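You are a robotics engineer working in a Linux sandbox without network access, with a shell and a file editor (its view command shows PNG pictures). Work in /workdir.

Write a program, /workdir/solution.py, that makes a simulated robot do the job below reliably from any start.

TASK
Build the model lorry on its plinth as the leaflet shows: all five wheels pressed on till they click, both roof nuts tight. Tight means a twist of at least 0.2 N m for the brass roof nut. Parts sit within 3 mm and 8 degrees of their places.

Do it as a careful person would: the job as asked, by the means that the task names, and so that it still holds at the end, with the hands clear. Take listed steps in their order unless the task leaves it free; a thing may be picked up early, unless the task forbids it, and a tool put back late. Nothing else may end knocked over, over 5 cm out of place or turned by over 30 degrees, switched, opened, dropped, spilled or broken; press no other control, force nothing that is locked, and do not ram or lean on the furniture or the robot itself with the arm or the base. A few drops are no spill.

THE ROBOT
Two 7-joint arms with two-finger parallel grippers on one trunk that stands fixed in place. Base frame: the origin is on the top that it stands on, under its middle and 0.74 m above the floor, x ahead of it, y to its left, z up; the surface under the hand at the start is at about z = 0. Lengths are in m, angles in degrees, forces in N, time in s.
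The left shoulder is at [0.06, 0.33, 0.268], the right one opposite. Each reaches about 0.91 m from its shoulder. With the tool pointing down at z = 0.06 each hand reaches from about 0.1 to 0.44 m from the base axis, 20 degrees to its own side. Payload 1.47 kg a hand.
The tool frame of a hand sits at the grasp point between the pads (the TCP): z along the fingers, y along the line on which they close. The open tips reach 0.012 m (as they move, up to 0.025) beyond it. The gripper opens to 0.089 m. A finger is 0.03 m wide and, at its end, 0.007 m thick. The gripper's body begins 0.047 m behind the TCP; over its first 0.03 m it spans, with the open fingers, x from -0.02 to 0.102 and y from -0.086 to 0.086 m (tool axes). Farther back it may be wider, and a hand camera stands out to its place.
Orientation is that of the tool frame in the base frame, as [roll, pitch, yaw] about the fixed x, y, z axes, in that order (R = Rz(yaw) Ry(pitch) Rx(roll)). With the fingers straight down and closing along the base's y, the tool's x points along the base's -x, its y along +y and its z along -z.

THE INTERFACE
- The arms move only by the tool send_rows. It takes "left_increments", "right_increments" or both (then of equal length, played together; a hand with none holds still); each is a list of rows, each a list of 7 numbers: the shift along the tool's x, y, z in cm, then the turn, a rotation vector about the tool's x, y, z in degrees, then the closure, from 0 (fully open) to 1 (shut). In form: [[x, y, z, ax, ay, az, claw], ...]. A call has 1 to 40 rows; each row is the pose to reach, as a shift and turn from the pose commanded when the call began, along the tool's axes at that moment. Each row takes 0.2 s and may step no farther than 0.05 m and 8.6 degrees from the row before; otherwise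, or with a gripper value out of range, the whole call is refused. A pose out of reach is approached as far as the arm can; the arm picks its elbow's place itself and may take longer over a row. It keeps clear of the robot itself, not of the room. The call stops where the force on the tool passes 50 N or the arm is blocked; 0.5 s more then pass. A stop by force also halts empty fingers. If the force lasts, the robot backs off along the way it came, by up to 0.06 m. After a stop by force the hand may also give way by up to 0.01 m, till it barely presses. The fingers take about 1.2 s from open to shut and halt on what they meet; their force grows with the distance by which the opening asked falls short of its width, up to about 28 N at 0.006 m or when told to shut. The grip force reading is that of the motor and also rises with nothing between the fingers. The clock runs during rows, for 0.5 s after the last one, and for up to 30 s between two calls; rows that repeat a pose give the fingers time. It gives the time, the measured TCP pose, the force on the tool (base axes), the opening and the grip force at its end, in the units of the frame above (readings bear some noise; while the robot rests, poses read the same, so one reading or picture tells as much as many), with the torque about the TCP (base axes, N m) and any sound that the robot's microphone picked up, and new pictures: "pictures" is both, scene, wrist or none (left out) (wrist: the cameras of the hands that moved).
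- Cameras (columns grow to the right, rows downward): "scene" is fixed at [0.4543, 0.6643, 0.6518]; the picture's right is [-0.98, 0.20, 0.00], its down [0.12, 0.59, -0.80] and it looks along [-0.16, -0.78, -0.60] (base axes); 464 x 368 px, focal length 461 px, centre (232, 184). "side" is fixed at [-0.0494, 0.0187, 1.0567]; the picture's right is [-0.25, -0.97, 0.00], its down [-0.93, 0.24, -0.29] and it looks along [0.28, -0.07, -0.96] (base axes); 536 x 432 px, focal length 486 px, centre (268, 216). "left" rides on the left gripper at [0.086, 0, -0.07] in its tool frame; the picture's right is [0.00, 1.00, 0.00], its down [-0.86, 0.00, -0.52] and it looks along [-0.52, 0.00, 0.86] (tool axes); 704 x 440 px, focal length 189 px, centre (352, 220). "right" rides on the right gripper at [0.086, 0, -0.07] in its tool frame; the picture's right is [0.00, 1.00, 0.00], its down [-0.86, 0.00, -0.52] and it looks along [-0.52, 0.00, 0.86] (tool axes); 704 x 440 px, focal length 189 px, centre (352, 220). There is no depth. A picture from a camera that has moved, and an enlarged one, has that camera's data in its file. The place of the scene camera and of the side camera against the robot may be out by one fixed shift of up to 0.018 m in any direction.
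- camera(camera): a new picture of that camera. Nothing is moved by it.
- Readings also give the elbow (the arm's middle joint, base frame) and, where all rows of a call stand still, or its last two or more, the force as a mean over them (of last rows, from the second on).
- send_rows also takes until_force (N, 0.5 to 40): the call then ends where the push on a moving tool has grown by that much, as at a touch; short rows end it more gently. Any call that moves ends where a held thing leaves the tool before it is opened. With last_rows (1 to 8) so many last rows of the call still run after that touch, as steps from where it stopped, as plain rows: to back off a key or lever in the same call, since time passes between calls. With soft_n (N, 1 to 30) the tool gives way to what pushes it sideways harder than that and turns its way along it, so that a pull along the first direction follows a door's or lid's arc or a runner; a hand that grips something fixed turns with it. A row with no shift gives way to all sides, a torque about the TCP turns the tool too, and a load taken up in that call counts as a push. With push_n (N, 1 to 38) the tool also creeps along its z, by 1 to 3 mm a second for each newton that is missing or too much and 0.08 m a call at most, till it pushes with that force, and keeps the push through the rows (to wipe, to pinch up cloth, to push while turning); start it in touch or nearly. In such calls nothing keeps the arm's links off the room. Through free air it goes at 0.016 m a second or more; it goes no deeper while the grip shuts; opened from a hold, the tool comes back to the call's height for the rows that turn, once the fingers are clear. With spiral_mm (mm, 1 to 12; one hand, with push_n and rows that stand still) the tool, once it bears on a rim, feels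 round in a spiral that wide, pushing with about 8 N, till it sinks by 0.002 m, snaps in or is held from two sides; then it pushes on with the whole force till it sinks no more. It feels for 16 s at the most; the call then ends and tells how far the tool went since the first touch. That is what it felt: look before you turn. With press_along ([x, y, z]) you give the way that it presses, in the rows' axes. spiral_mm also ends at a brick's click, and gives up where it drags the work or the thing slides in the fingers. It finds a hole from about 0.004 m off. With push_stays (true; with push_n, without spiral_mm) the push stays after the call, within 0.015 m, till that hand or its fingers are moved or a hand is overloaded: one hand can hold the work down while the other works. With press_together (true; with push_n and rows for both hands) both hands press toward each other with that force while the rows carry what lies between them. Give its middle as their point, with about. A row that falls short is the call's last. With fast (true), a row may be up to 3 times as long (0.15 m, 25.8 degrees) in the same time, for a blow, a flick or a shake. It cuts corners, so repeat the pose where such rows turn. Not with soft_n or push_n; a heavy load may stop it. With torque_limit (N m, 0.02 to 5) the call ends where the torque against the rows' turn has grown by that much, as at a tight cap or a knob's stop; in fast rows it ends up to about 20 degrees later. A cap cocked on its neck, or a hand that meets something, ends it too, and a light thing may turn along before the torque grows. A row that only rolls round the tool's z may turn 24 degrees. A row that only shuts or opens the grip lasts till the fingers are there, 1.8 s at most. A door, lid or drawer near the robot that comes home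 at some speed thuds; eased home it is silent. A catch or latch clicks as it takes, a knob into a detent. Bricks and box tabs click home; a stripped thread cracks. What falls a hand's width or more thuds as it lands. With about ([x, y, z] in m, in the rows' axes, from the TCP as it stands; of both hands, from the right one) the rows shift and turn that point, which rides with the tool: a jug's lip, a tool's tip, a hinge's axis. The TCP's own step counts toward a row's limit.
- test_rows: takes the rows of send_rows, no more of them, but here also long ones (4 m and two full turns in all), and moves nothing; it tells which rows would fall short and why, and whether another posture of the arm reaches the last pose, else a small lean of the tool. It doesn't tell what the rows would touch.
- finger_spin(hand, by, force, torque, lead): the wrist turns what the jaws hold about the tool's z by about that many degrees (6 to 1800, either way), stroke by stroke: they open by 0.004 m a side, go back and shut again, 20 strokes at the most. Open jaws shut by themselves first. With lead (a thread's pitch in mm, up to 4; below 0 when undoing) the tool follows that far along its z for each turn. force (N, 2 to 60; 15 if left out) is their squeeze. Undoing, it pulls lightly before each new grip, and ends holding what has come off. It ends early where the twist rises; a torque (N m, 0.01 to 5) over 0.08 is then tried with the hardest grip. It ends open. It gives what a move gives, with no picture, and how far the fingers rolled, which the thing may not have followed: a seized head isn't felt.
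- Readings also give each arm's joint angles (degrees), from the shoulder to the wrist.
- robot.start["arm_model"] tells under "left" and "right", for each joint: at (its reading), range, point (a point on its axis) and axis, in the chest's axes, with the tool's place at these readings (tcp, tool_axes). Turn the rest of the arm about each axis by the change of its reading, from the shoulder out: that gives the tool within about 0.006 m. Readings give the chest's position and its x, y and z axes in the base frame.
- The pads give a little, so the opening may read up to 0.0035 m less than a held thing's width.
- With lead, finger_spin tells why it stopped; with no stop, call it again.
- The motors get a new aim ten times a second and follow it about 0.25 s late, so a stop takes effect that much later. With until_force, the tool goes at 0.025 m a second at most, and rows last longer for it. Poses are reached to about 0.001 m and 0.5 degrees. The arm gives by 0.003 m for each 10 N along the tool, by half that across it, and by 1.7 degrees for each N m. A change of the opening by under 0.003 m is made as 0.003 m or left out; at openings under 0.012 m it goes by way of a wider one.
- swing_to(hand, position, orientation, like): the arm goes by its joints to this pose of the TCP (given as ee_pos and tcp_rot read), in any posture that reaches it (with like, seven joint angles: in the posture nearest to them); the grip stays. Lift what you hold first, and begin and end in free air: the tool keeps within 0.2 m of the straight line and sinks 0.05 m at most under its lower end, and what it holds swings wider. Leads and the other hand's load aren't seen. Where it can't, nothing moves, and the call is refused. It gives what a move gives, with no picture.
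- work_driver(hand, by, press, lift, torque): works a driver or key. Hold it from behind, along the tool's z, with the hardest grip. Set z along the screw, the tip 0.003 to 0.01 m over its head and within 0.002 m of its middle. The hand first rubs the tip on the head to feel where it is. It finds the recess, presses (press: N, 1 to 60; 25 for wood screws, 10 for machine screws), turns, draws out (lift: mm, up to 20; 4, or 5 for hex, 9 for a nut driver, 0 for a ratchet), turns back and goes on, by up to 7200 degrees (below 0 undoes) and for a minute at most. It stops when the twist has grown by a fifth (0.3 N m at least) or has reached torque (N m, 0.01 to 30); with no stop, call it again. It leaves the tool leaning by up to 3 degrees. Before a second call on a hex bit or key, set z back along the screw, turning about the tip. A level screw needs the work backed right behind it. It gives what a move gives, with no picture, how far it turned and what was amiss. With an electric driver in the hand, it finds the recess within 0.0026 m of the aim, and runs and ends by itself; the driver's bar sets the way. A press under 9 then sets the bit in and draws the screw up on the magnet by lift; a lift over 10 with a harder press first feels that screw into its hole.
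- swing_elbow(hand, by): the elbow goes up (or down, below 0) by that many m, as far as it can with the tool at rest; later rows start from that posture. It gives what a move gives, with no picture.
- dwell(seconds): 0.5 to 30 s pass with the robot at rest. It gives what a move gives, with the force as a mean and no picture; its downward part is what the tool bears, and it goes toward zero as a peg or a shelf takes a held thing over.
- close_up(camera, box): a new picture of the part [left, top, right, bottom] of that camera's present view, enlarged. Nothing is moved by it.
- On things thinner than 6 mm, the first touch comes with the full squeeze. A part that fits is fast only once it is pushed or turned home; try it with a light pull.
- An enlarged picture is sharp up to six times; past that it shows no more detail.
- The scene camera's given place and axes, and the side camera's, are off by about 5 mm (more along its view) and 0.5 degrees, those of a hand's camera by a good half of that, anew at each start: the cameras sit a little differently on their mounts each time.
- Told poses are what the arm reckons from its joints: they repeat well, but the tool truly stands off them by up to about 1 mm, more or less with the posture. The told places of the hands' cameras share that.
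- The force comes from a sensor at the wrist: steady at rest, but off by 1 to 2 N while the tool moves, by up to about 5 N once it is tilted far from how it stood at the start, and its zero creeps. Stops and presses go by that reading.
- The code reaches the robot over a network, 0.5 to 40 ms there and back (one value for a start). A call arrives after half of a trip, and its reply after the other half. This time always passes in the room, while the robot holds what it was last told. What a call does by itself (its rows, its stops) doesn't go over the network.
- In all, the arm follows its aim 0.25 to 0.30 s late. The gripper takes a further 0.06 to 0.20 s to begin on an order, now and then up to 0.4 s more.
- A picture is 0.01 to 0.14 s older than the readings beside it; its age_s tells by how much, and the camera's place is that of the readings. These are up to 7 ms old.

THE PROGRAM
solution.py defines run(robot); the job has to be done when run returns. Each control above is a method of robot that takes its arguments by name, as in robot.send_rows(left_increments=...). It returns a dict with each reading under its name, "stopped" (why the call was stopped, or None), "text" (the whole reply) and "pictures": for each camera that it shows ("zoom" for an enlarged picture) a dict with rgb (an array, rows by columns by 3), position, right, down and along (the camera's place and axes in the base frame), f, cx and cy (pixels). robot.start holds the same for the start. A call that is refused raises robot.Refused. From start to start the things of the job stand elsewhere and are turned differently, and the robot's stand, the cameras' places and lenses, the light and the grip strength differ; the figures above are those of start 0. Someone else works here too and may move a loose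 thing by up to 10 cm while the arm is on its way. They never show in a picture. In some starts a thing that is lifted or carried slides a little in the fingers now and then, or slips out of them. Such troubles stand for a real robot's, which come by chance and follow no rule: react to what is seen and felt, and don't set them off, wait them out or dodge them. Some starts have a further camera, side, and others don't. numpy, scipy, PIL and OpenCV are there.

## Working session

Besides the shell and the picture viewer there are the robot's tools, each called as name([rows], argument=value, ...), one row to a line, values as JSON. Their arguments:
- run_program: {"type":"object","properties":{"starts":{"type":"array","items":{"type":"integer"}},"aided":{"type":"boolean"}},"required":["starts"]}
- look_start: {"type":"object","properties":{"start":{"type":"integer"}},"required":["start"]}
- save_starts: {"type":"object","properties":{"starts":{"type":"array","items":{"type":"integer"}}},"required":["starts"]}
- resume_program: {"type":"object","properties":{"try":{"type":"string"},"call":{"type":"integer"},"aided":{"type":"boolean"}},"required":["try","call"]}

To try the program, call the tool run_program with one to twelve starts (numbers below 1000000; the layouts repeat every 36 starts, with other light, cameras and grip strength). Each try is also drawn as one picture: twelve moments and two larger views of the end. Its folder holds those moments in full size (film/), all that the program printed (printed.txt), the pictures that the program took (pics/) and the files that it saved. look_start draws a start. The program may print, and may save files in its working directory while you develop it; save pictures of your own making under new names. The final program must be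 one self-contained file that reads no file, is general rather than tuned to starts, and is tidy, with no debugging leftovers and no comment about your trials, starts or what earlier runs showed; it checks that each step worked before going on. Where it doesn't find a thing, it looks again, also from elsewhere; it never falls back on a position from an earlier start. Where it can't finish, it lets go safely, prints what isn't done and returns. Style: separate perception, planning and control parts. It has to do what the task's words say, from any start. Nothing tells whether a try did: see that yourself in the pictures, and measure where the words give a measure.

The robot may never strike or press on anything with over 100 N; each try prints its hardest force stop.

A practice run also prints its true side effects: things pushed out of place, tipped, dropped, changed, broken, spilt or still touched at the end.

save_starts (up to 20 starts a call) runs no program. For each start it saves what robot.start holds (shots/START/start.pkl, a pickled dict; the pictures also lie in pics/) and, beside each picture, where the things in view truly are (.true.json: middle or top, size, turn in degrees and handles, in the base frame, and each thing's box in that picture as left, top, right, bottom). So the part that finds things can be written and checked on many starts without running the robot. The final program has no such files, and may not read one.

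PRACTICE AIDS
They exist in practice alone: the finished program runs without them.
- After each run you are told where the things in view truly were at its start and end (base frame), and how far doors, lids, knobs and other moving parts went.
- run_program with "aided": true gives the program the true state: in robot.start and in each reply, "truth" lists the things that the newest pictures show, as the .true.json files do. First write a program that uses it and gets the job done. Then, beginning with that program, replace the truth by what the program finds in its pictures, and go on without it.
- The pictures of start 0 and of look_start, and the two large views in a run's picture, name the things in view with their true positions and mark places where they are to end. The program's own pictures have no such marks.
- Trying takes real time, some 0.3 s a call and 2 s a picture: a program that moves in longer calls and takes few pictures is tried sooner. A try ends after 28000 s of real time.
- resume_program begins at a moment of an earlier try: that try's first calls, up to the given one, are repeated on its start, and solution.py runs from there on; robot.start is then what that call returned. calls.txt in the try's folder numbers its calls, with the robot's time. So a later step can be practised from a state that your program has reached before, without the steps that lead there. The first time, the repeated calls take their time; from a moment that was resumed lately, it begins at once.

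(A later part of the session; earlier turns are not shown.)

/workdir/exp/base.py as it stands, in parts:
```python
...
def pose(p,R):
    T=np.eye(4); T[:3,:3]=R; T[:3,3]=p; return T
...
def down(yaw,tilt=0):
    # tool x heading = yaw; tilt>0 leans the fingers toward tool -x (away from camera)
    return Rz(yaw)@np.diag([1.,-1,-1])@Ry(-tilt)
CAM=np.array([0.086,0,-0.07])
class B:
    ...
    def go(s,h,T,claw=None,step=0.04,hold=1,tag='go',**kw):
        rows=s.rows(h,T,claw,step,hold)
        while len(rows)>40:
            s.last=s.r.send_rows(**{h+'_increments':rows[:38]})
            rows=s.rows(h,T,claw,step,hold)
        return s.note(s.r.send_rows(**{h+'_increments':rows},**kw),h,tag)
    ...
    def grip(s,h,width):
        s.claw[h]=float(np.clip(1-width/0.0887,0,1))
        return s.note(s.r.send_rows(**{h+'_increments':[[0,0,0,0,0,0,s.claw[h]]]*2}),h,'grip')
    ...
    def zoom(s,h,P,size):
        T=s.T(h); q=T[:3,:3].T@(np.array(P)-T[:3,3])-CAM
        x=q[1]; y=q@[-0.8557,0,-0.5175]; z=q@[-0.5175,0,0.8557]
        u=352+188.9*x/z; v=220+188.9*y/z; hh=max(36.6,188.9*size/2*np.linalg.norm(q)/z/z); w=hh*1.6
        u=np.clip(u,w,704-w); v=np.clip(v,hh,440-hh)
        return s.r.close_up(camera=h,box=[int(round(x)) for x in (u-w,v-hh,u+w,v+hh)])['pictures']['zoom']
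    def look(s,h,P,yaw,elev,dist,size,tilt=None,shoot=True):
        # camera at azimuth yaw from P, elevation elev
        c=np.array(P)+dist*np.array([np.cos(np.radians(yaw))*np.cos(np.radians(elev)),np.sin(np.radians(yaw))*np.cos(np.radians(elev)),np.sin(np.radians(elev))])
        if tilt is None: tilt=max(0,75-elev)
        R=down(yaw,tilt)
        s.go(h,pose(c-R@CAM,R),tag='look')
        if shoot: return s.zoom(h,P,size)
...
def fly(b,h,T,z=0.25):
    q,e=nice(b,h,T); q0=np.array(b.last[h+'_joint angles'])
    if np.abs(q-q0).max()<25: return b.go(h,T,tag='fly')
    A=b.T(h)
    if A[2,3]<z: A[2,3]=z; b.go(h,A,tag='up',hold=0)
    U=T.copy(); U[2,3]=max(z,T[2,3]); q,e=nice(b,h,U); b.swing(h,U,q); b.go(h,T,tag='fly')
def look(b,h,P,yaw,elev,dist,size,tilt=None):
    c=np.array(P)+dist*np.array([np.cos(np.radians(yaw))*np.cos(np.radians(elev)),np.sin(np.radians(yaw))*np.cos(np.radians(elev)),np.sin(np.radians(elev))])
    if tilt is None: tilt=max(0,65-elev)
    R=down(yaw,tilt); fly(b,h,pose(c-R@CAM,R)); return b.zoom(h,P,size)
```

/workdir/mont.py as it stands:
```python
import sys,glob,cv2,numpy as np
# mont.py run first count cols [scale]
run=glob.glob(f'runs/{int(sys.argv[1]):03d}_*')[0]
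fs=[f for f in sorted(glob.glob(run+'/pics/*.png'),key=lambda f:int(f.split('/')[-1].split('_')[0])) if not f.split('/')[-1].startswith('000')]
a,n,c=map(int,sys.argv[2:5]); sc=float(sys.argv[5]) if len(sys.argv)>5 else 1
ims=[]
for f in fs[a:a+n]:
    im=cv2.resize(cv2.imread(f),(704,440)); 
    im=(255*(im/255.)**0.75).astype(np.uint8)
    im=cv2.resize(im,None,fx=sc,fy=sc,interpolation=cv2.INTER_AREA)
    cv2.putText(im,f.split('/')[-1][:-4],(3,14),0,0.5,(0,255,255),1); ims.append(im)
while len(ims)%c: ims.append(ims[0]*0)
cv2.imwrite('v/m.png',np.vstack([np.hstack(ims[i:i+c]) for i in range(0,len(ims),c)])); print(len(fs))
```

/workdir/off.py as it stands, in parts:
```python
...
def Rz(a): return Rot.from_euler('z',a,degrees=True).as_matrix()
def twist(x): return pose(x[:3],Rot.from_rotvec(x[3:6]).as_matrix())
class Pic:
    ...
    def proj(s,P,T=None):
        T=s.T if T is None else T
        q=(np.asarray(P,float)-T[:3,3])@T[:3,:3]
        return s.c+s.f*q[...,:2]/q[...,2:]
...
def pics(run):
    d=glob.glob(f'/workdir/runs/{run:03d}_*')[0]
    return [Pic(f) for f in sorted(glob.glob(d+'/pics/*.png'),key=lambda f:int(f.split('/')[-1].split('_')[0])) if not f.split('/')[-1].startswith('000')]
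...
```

View /workdir/v/m.png

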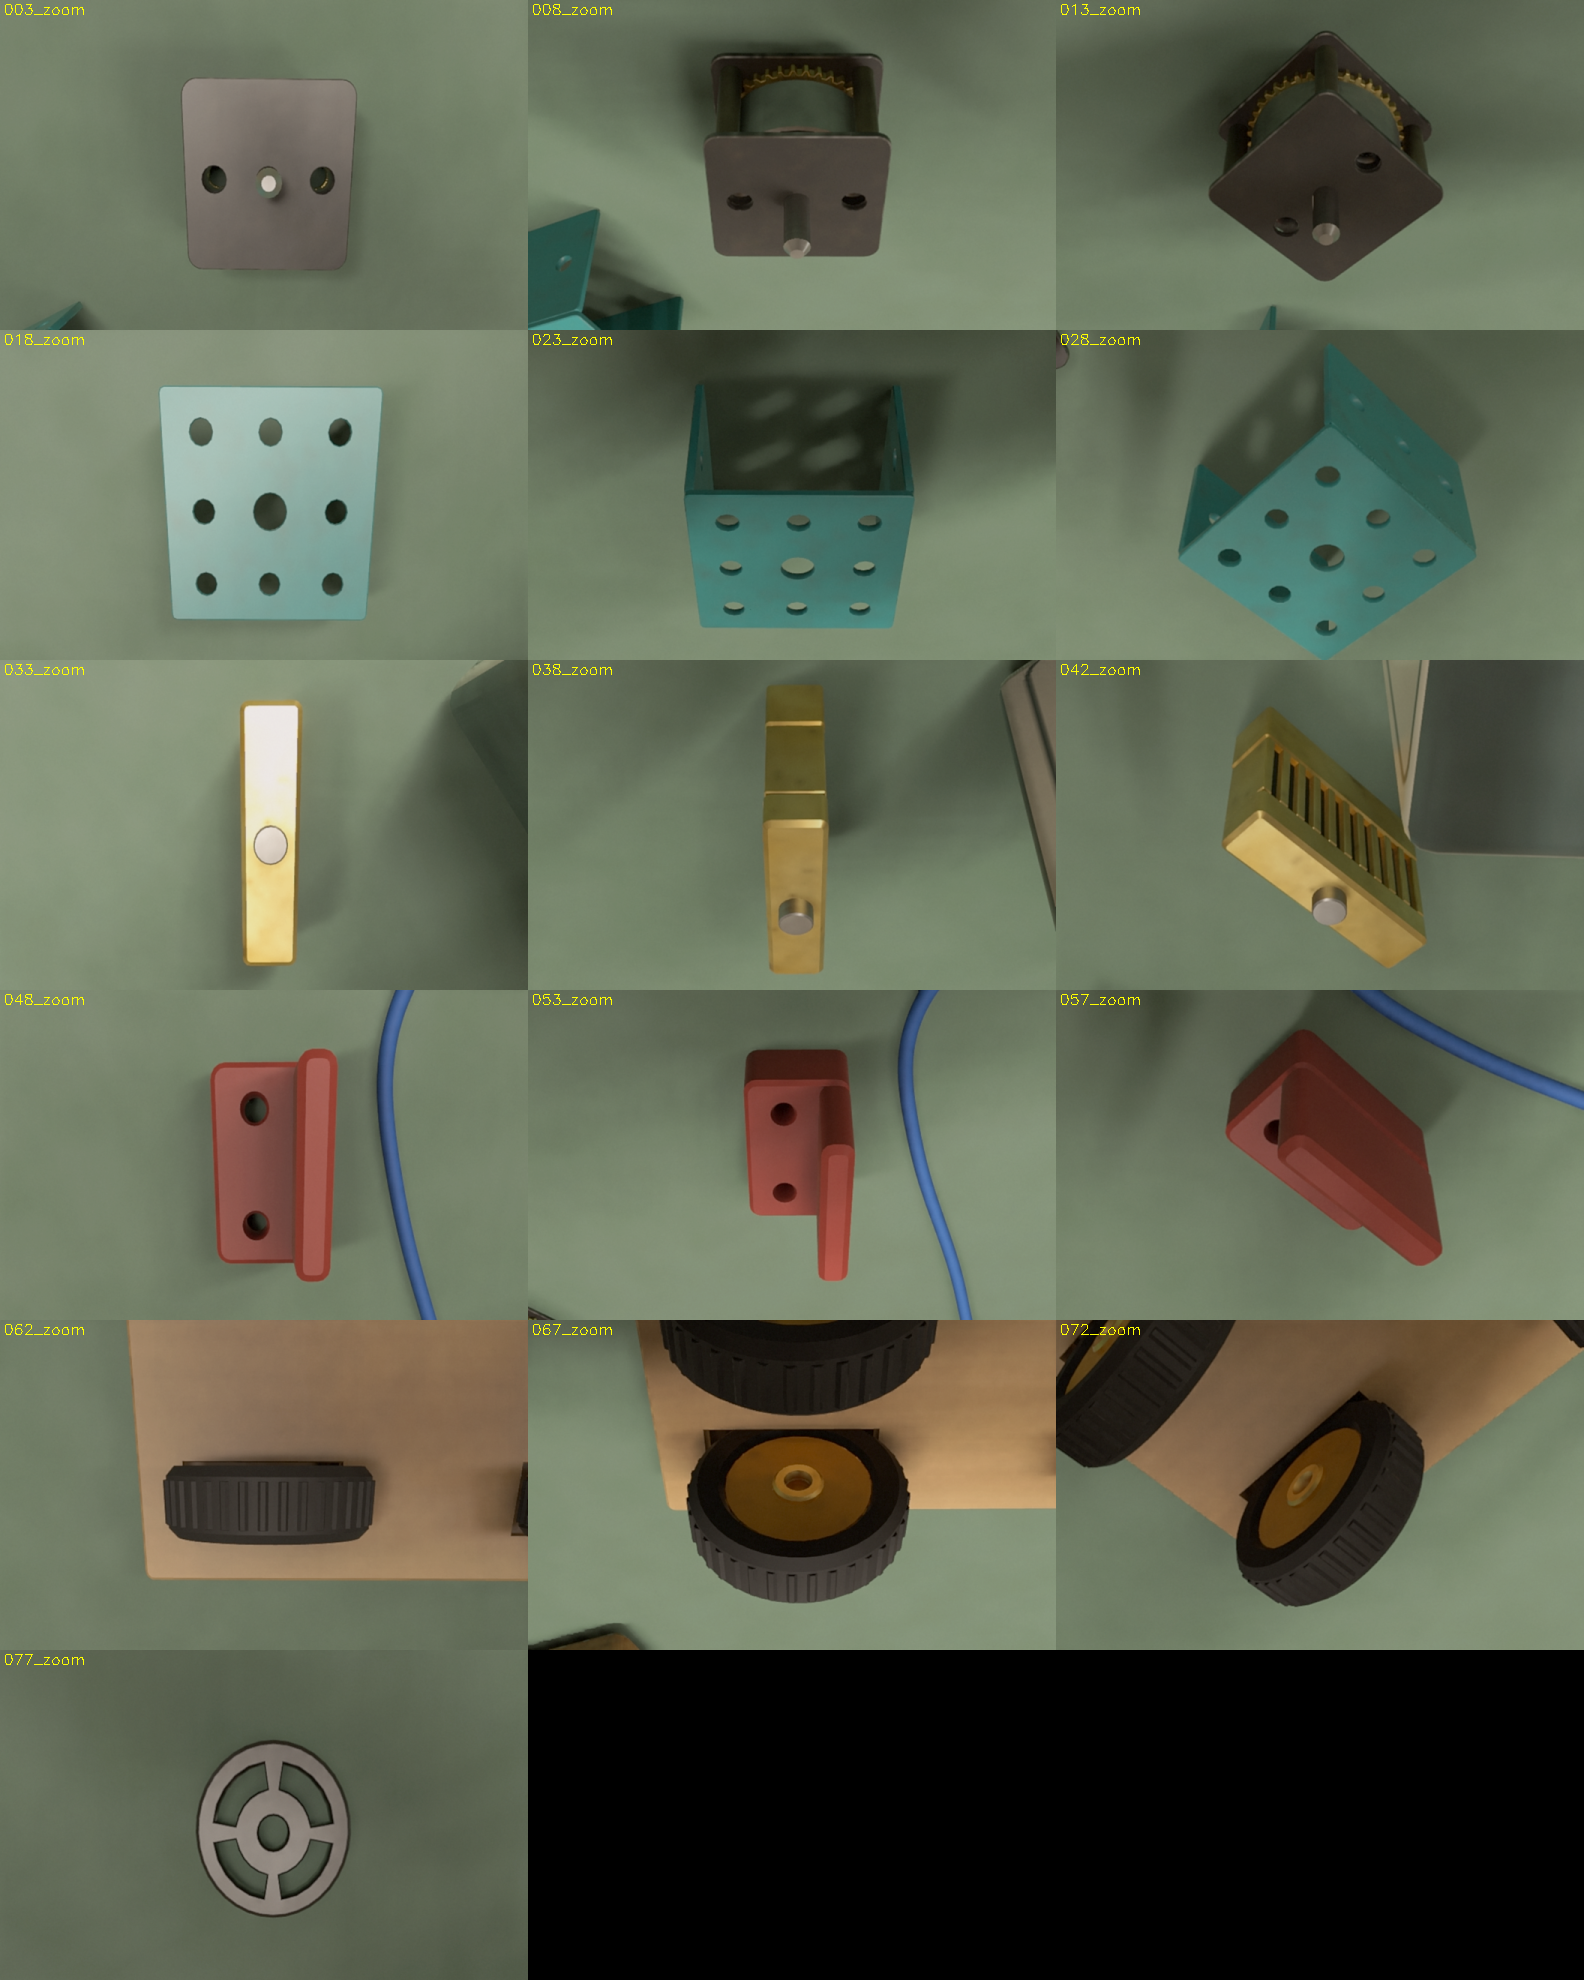

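```bash
cd /workdir; cat > exp/e3.py <<'EOF'
def run(robot):
    b=B(robot)
    fly(b,'left',pose([0.35,0.2,0.3],down(200)))
    def L(*a):
        try: look(b,*a)
        except robot.Refused as e: print('refused',a,e)
    L('right',[0.573,-0.429,0.005],165,85,0.17,0.085)
    L('right',[0.573,-0.429,0.005],165,45,0.19,0.085)
    L('right',[0.573,-0.429,0.005],130,50,0.19,0.085)
    L('right',[0.443,-0.483,0.025],158,85,0.18,0.11)
    L('right',[0.443,-0.483,0.025],120,50,0.19,0.11)
    L('right',[0.443,-0.483,0.025],68,50,0.19,0.11)
    L('right',[0.32,-0.326,0.024],83,85,0.19,0.12)
    L('right',[0.32,-0.326,0.024],40,55,0.19,0.12)
    L('right',[0.32,-0.326,0.024],-7,55,0.19,0.10)
    L('right',[0.274,-0.514,0.007],30,85,0.17,0.04)
    L('right',[0.274,-0.514,0.007],50,45,0.17,0.04)
    L('right',[0.151,-0.14,0.005],10,45,0.2,0.04)
    fly(b,'right',pose([0.36,-0.15,0.3],down(180)))
    # left hand looks sideways at the right gripper
    R=down(90,60)
    fly(b,'left',pose(np.array([0.36,0.15,0.33])-R@CAM,R))
    for yaw,w in ((180,0.0887),(90,0.0887),(90,0.06),(90,0.044),(90,0.025),(90,0.0),(180,0.0)):
        b.go('right',pose([0.36,-0.15,0.3],down(yaw))); b.grip('right',w)
        b.zoom('left',[0.36,-0.15,0.39],0.26)
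    print('.'*3000)
EOF
cat exp/base.py exp/e3.py > solution.py
```

```text
(no output)
```

run_program(starts=[0])

```text
start 0: the program ran to its end; ended at 100 s after 75 calls; force stops 0; side effects: none; picture: runs/007_start0/film.png
truly, at the start (base frame, m): lorry chassis middle [0.337, -0.117, 0.067], turned -72.0 degrees; small clockwork unit middle [0.314, 0.139, 0.019], turned -55.0 degrees; teal bonnet middle [0.391, 0.124, 0.016], turned 150.0 degrees; brass radiator middle [0.444, 0.222, 0.021], turned 47.0 degrees; red cab seat middle [0.261, 0.249, 0.02], turned 74.0 degrees; cream cab roof middle [0.573, -0.429, 0.005], turned 75.0 degrees; wooden load bed middle [0.443, -0.483, 0.025], turned -22.0 degrees; teal sideboard middle [0.284, -0.322, 0.024], turned -97.0 degrees; teal sideboard middle [0.32, -0.326, 0.024], turned -97.0 degrees; cream tailboard middle [0.356, -0.331, 0.024], turned -97.0 degrees; lorry wheel middle [0.136, 0.125, 0.026], turned -95.0 degrees; lorry wheel middle [0.13, 0.049, 0.026], turned -95.0 degrees; lorry wheel middle [0.182, 0.121, 0.026], turned -95.0 degrees; lorry wheel middle [0.175, 0.045, 0.026], turned -95.0 degrees; steering wheel middle [0.151, -0.14, 0.005], turned 17.0 degrees; brass roof nut middle [0.274, -0.514, 0.007], turned -177.0 degrees
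truly, at the end (base frame, m): lorry chassis middle [0.337, -0.117, 0.067], turned -72.0 degrees; small clockwork unit middle [0.314, 0.139, 0.019], turned -55.0 degrees; teal bonnet middle [0.391, 0.124, 0.016], turned 150.0 degrees; brass radiator middle [0.444, 0.222, 0.021], turned 47.0 degrees; red cab seat middle [0.261, 0.249, 0.02], turned 74.0 degrees; cream cab roof middle [0.573, -0.429, 0.005], turned 75.0 degrees; wooden load bed middle [0.443, -0.483, 0.025], turned -22.0 degrees; teal sideboard middle [0.284, -0.322, 0.024], turned -97.0 degrees; teal sideboard middle [0.32, -0.326, 0.024], turned -97.0 degrees; cream tailboard middle [0.356, -0.331, 0.024], turned -97.0 degrees; lorry wheel middle [0.136, 0.125, 0.026], turned -95.0 degrees; lorry wheel middle [0.13, 0.049, 0.026], turned -95.0 degrees; lorry wheel middle [0.182, 0.121, 0.026], turned -95.0 degrees; lorry wheel middle [0.175, 0.045, 0.026], turned -95.0 degrees; steering wheel middle [0.151, -0.14, 0.005], turned 17.0 degrees; brass roof nut middle [0.274, -0.514, 0.007], turned -177.0 degrees
.......................................................................................................................................................................................................................................................................................................................................................................................................................................................................................................................................................................................................................................................................................................................................................................................................................................................................................................................................................................................................................................................................................................................................................................................................................................................................................................................................................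............................................................................................................................................................................................................................................................................................................................................................................................................................................................................................................................................................................................................................................................................................................................................................................................................................................................................................................................................................................................................................................................................................................................................................................................................................................
```

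```bash
cd /workdir; grep -E "refus|stop|grip" runs/007*/printed.txt | cut -c1-220; python3 mont.py 7 0 12 3 0.8; cp v/m.png v/m1.png;  python3 mont.py 7 12 7 3 0.9
```

```text
grip right t 81.7 [0.3603, -0.1494, 0.2996] [-180.0, 0.2, -179.9] F [0.0, 0.0, -0.1] M [0.0, 0.0, 0.0] w 0.0887 0.1 []
grip right t 85.8 [0.3599, -0.1502, 0.2998] [-179.8, 0.1, 89.7] F [0.2, 0.0, -0.1] M [-0.01, 0.04, -0.01] w 0.0887 0.1 []
grip right t 88.4 [0.3599, -0.1502, 0.2998] [-179.8, 0.1, 90.2] F [-0.1, -0.3, -0.1] M [0.05, -0.01, 0.0] w 0.0599 0.1 []
grip right t 90.8 [0.36, -0.1495, 0.3009] [179.6, -0.3, 89.7] F [0.0, -0.2, -0.2] M [0.02, -0.01, -0.01] w 0.0439 0.1 []
grip right t 93.1 [0.3598, -0.1503, 0.2995] [-179.8, 0.1, 90.2] F [-0.2, 0.0, 0.0] M [0.0, -0.03, -0.01] w 0.0248 0.0 []
grip right t 95.7 [0.36, -0.1501, 0.2996] [-179.9, 0.1, 90.0] F [0.0, -0.2, 0.2] M [0.02, 0.0, 0.0] w 0.0 22.8 []
grip right t 99.9 [0.3602, -0.1495, 0.3] [-180.0, 0.2, 179.8] F [-0.1, -0.2, -0.1] M [0.03, -0.01, 0.0] w 0.0 22.7 []
19
19
```

View /workdir/v/m1.png

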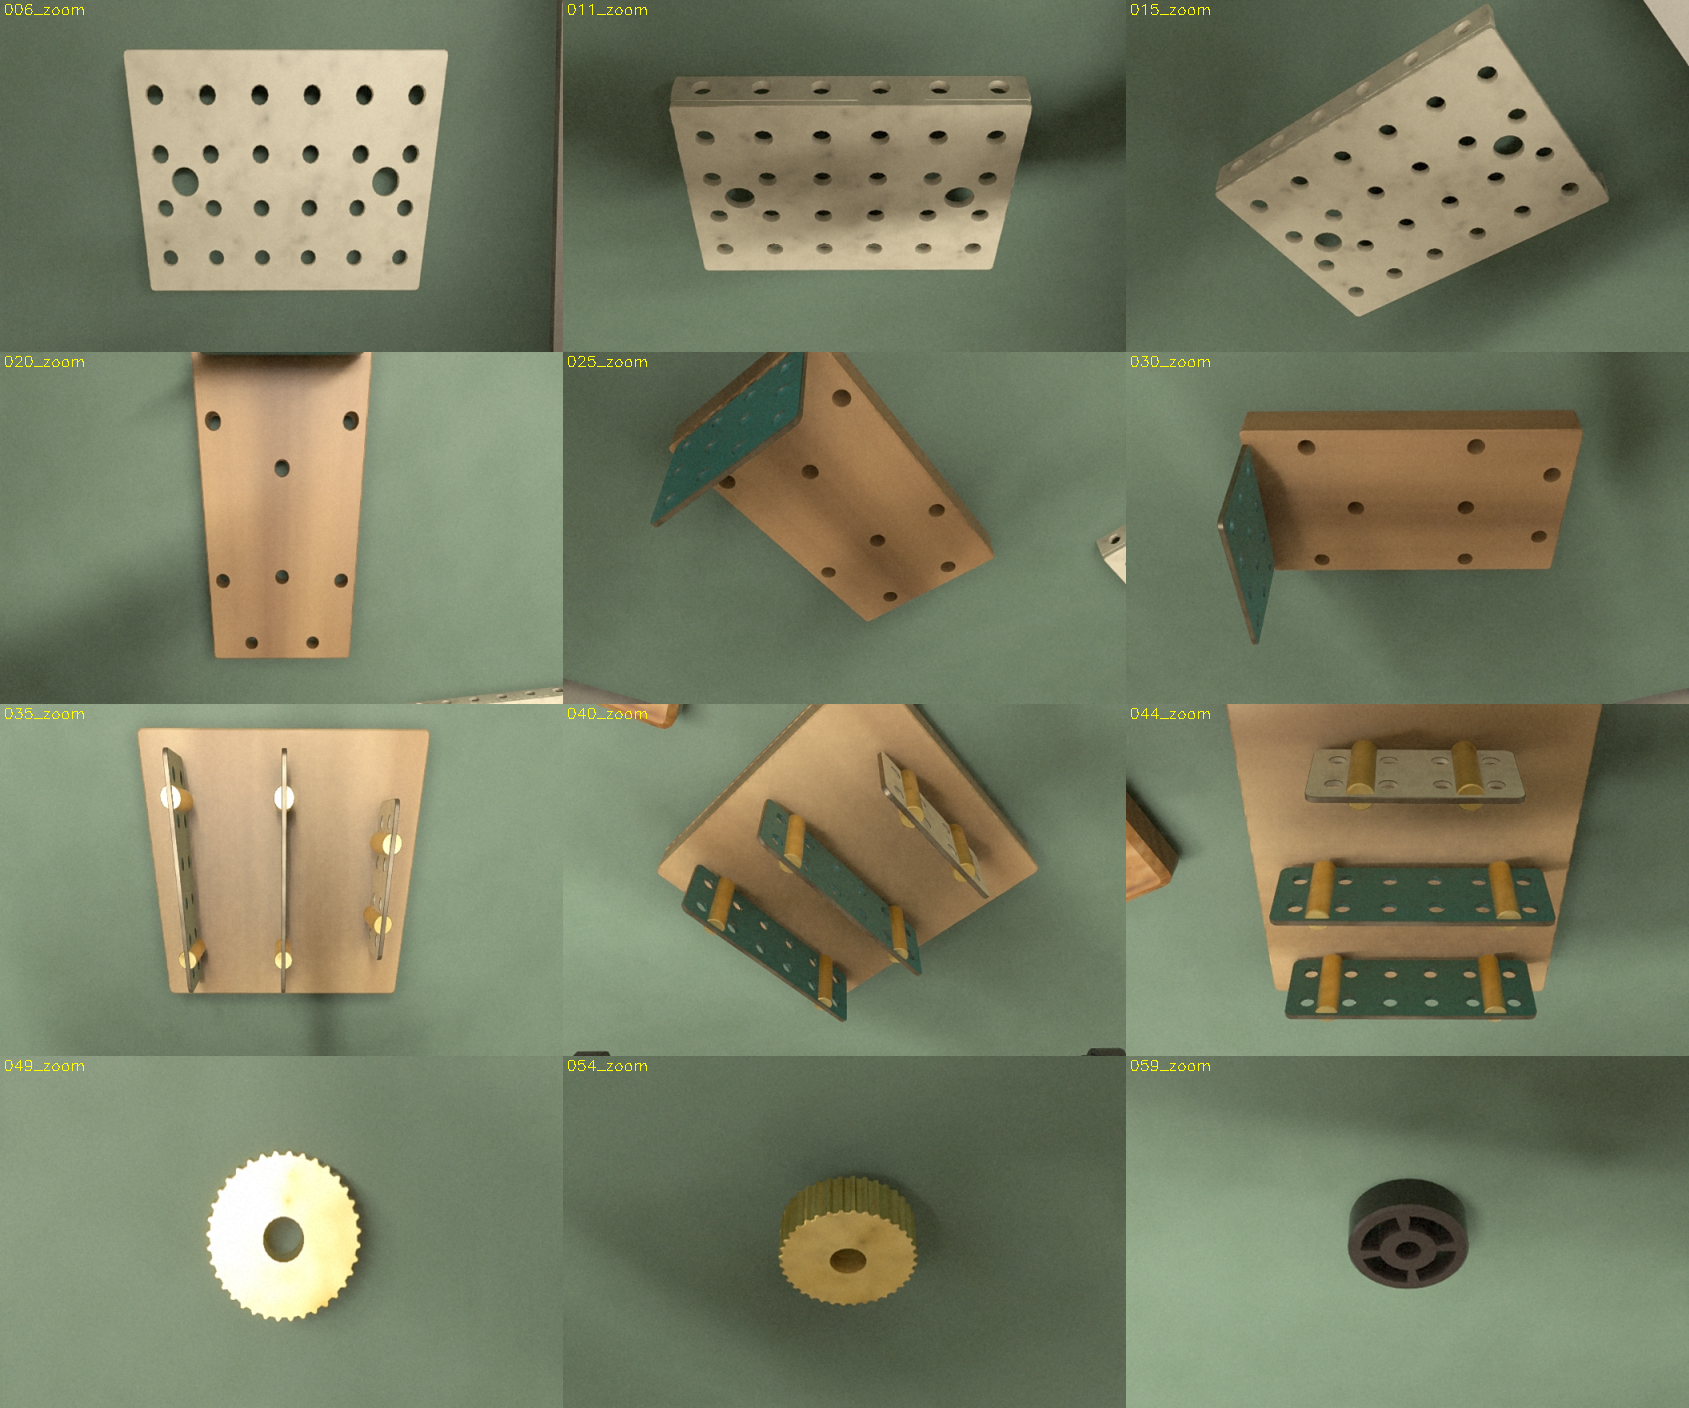

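View /workdir/v/m.png

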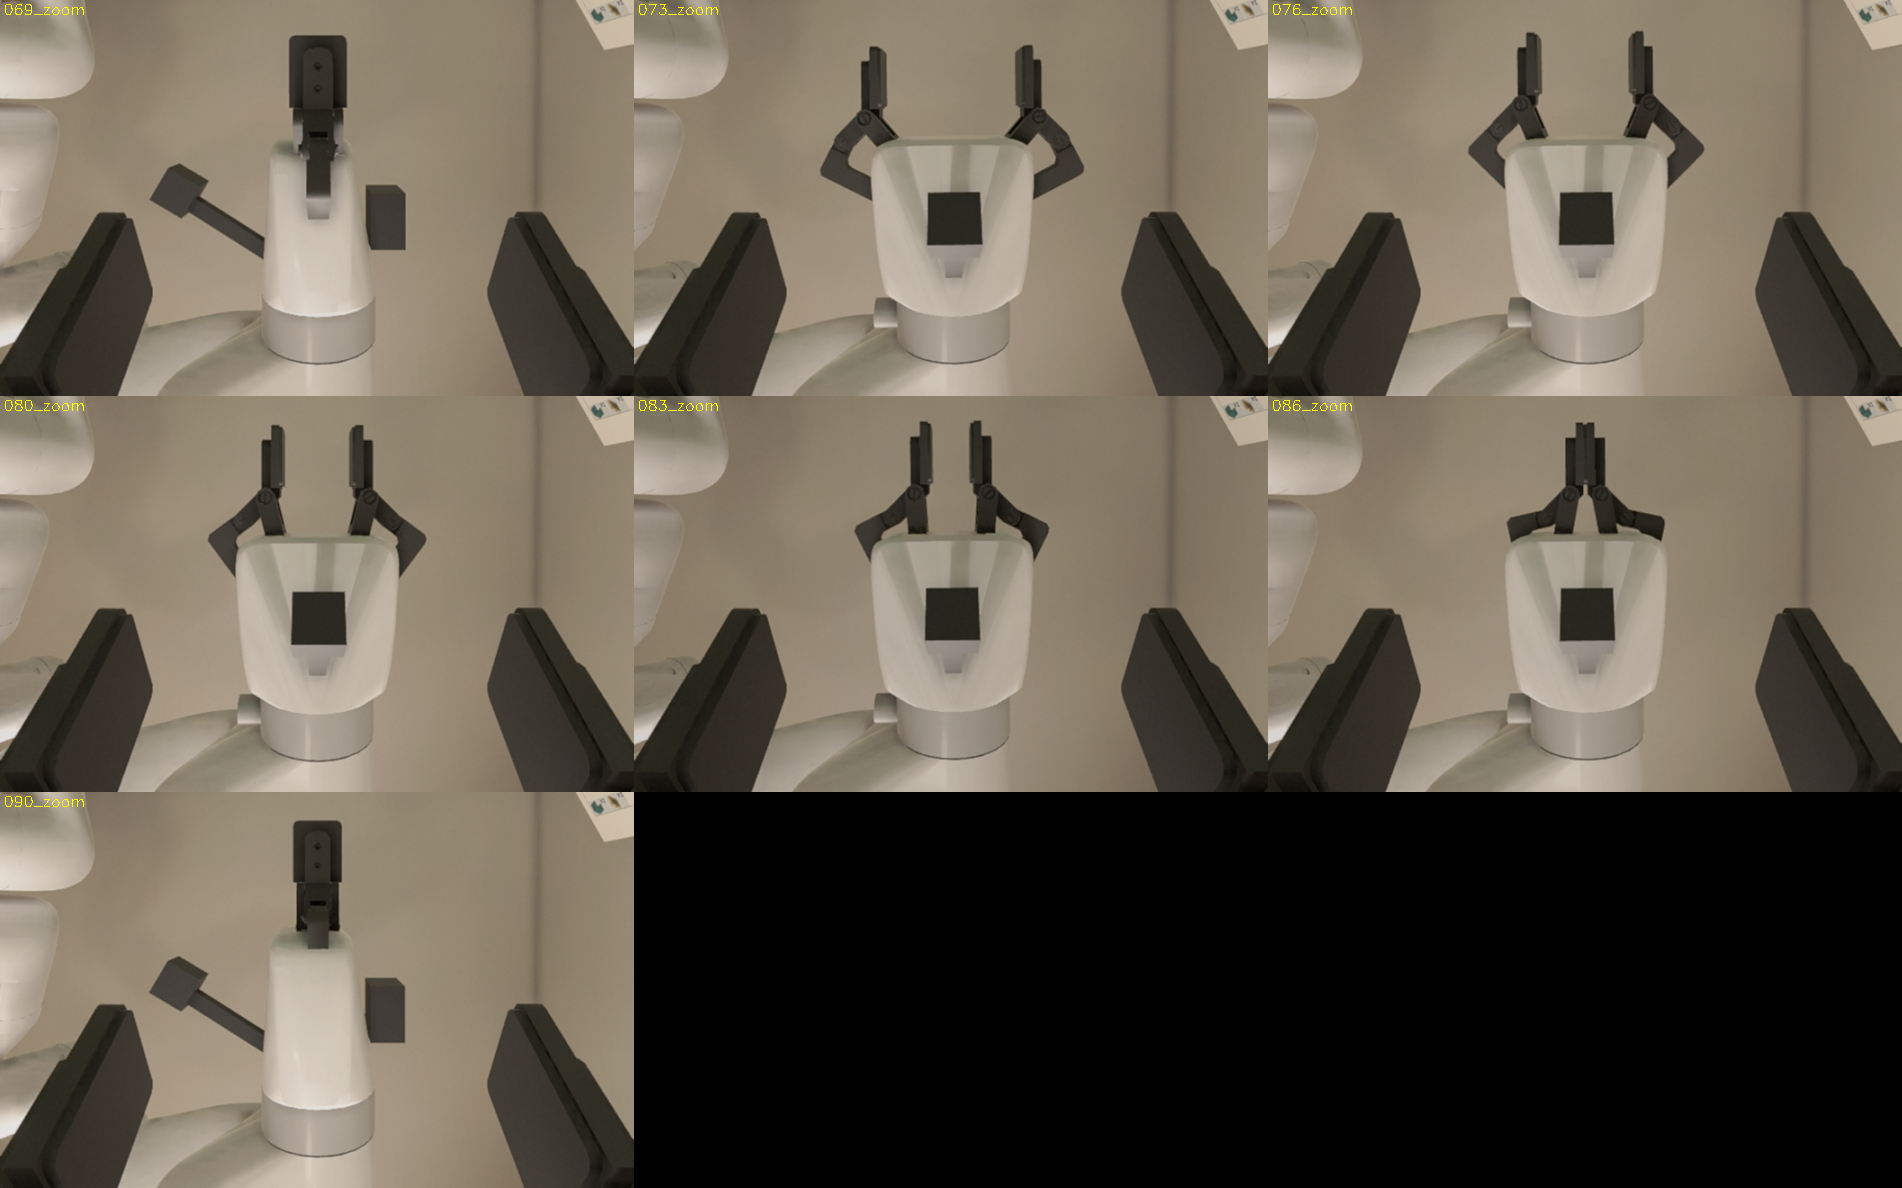

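```bash
cd /workdir; cat >> off.py <<'EOF'
def rect(p,O,U,V,ur,vr,s,T=None,step=10,gamma=0.7):
    """picture p drawn on plane O+u*U+v*V (mm ranges), s px/mm; v up"""
    u=np.arange(ur[0],ur[1],1/s); v=np.arange(vr[1],vr[0],-1/s)
    P=np.asarray(O,float)+u[None,:,None]*np.asarray(U)/1000+v[:,None,None]*np.asarray(V)/1000
    uv=p.proj(P,T).astype(np.float32); im=cv2.remap(p.im,uv[...,0],uv[...,1],cv2.INTER_CUBIC)
    im=(255*(im/255.)**gamma).astype(np.uint8); g=im.copy()
    for a in range(int(np.ceil(ur[0]/step))*step,int(ur[1]),step):
        x=int(round((a-ur[0])*s)); cv2.line(g,(x,0),(x,len(v)),(255,255,0),1); cv2.putText(im,str(a),(x+1,10),0,0.33,(0,255,255)); cv2.putText(g,str(a),(x+1,10),0,0.33,(0,255,255))
    for a in range(int(np.ceil(vr[0]/step))*step,int(vr[1]),step):
        y=int(round((vr[1]-a)*s)); cv2.line(g,(0,y),(len(u),y),(255,255,0),1); cv2.putText(im,str(a),(1,y-1),0,0.33,(0,255,255)); cv2.putText(g,str(a),(1,y-1),0,0.33,(0,255,255))
    return cv2.addWeighted(im,0.7,g,0.3,0)
def tile(ims,c,name='v/m.png'):
    h=max(i.shape[0] for i in ims); w=max(i.shape[1] for i in ims)
    ims=[np.pad(i,((0,h-i.shape[0]+2),(0,w-i.shape[1]+2),(0,0))) for i in ims]
    while len(ims)%c: ims.append(ims[0]*0)
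    cv2.imwrite('/workdir/'+name,np.vstack([np.hstack(ims[i:i+c]) for i in range(0,len(ims),c)]))
EOF
cat > exp/cal3.py <<'EOF'
import sys; sys.path.insert(0,'/workdir')
from off import *
import pickle
ps=pics(5)
def refine(p,T):
    # T: camera in deck frame; locate holes by rectified centroid
    for it in range(3):
        K=[];Uv=[]
        for i in range(-9,10):
            for j in range(-2,3):
                c=np.array([i*.0127,j*.0127,0]); uv=p.proj(c,T)
                if not(20<uv[0]<684 and 20<uv[1]<420): continue
                g=np.mgrid[-40:41,-40:41].transpose(1,2,0)*0.00012
                m=p.proj(c+np.dstack([g,g[...,0]*0]),T).astype(np.float32)
                im=cv2.remap(p.im,m[...,0],m[...,1],cv2.INTER_LINEAR).astype(np.float32)
                r=np.linalg.norm(g,axis=2); bg=np.median(im[r>0.004],0)
                d=np.linalg.norm(im-bg,axis=2); M=(d>25).astype(np.uint8)
                cs=cv2.findContours(M,cv2.RETR_EXTERNAL,cv2.CHAIN_APPROX_NONE)[0]
                if not cs: continue
                cc=max(cs,key=cv2.contourArea)
                if len(cc)<40: continue
                e=cv2.fitEllipse(cc)
                if not(32<min(e[1]) and max(e[1])<42): continue
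                K.append(c); Uv.append(p.proj(c+[(e[0][1]-40)*.00012,(e[0][0]-40)*.00012,0],T))
        K=np.array(K);Uv=np.array(Uv)
        q=least_squares(lambda x:np.r_[(p.proj(K,T@twist(x))-Uv).ravel(),x[3:]*30],np.zeros(6),loss='soft_l1',f_scale=0.3,x_scale=0.001); T=T@twist(q.x)
    return T,K,Uv,np.median(np.abs(q.fun))
X=twist(np.array([-0.44,-20.09+17.6,28.03-29.1,-3,-3,-0.7])/1000)
C=pose([0.337,-0.117,0.058],Rz(-72))@twist(np.array([5.36,1.02,0,0,0,-7.5])/1000)
out=[]
for p in ps:
    T,K,Uv,e=refine(p,np.linalg.inv(C)@p.T@X); out.append((T,K,Uv)); print(p.name,len(K),e)
def res(x):
    return np.concatenate([(p.proj(K,np.linalg.inv(C@twist([x[6],x[7],x[8],0,0,x[9]]))@p.T@twist(x[:6]))-Uv).ravel() for p,(T,K,Uv) in zip(ps,out)])
r=least_squares(res,np.zeros(10),x_scale=0.001); print(r.x*1000,r.fun.std())
pickle.dump(([o[0] for o in out],twist(r.x[:6]),C@twist([*r.x[6:9],0,0,r.x[9]])),open('exp/cal5.pkl','wb'))
Ts=[o[0] for o in out]
tile([rect(ps[12],[0,0,0],[1,0,0],[0,0,1],(-130,10),(-25,85),6,Ts[12]),rect(ps[13],[0,-0.025,0],[1,0,0],[0,0,1],(-90,50),(-25,85),6,Ts[13])],2)
EOF
python3 exp/cal3.py
```

```text
002_zoom 31 0.05061331535875979
004_zoom 47 0.055428746150312236
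006_zoom 42 0.056623577271466274
009_zoom 16 0.08460149778125015
011_zoom 24 0.08182189998694867
013_zoom 26 0.06618646255151361
015_zoom 14 0.09229803236627276
018_zoom 18 0.10020849317942293
020_zoom 22 0.06966023929771836
023_zoom 29 0.05876836314928369
025_zoom 40 0.05250412015254824
027_zoom 41 0.042796784515644504
029_zoom 33 0.033191684806411104
032_zoom 57 0.04286185537881693
034_zoom 50 0.04814665920793004
[-1.1779 -3.3383  0.6562 -2.5662  0.7357  0.8518  0.0163 -0.0134 -1.6067  0.0041] 0.4873954722490168
```

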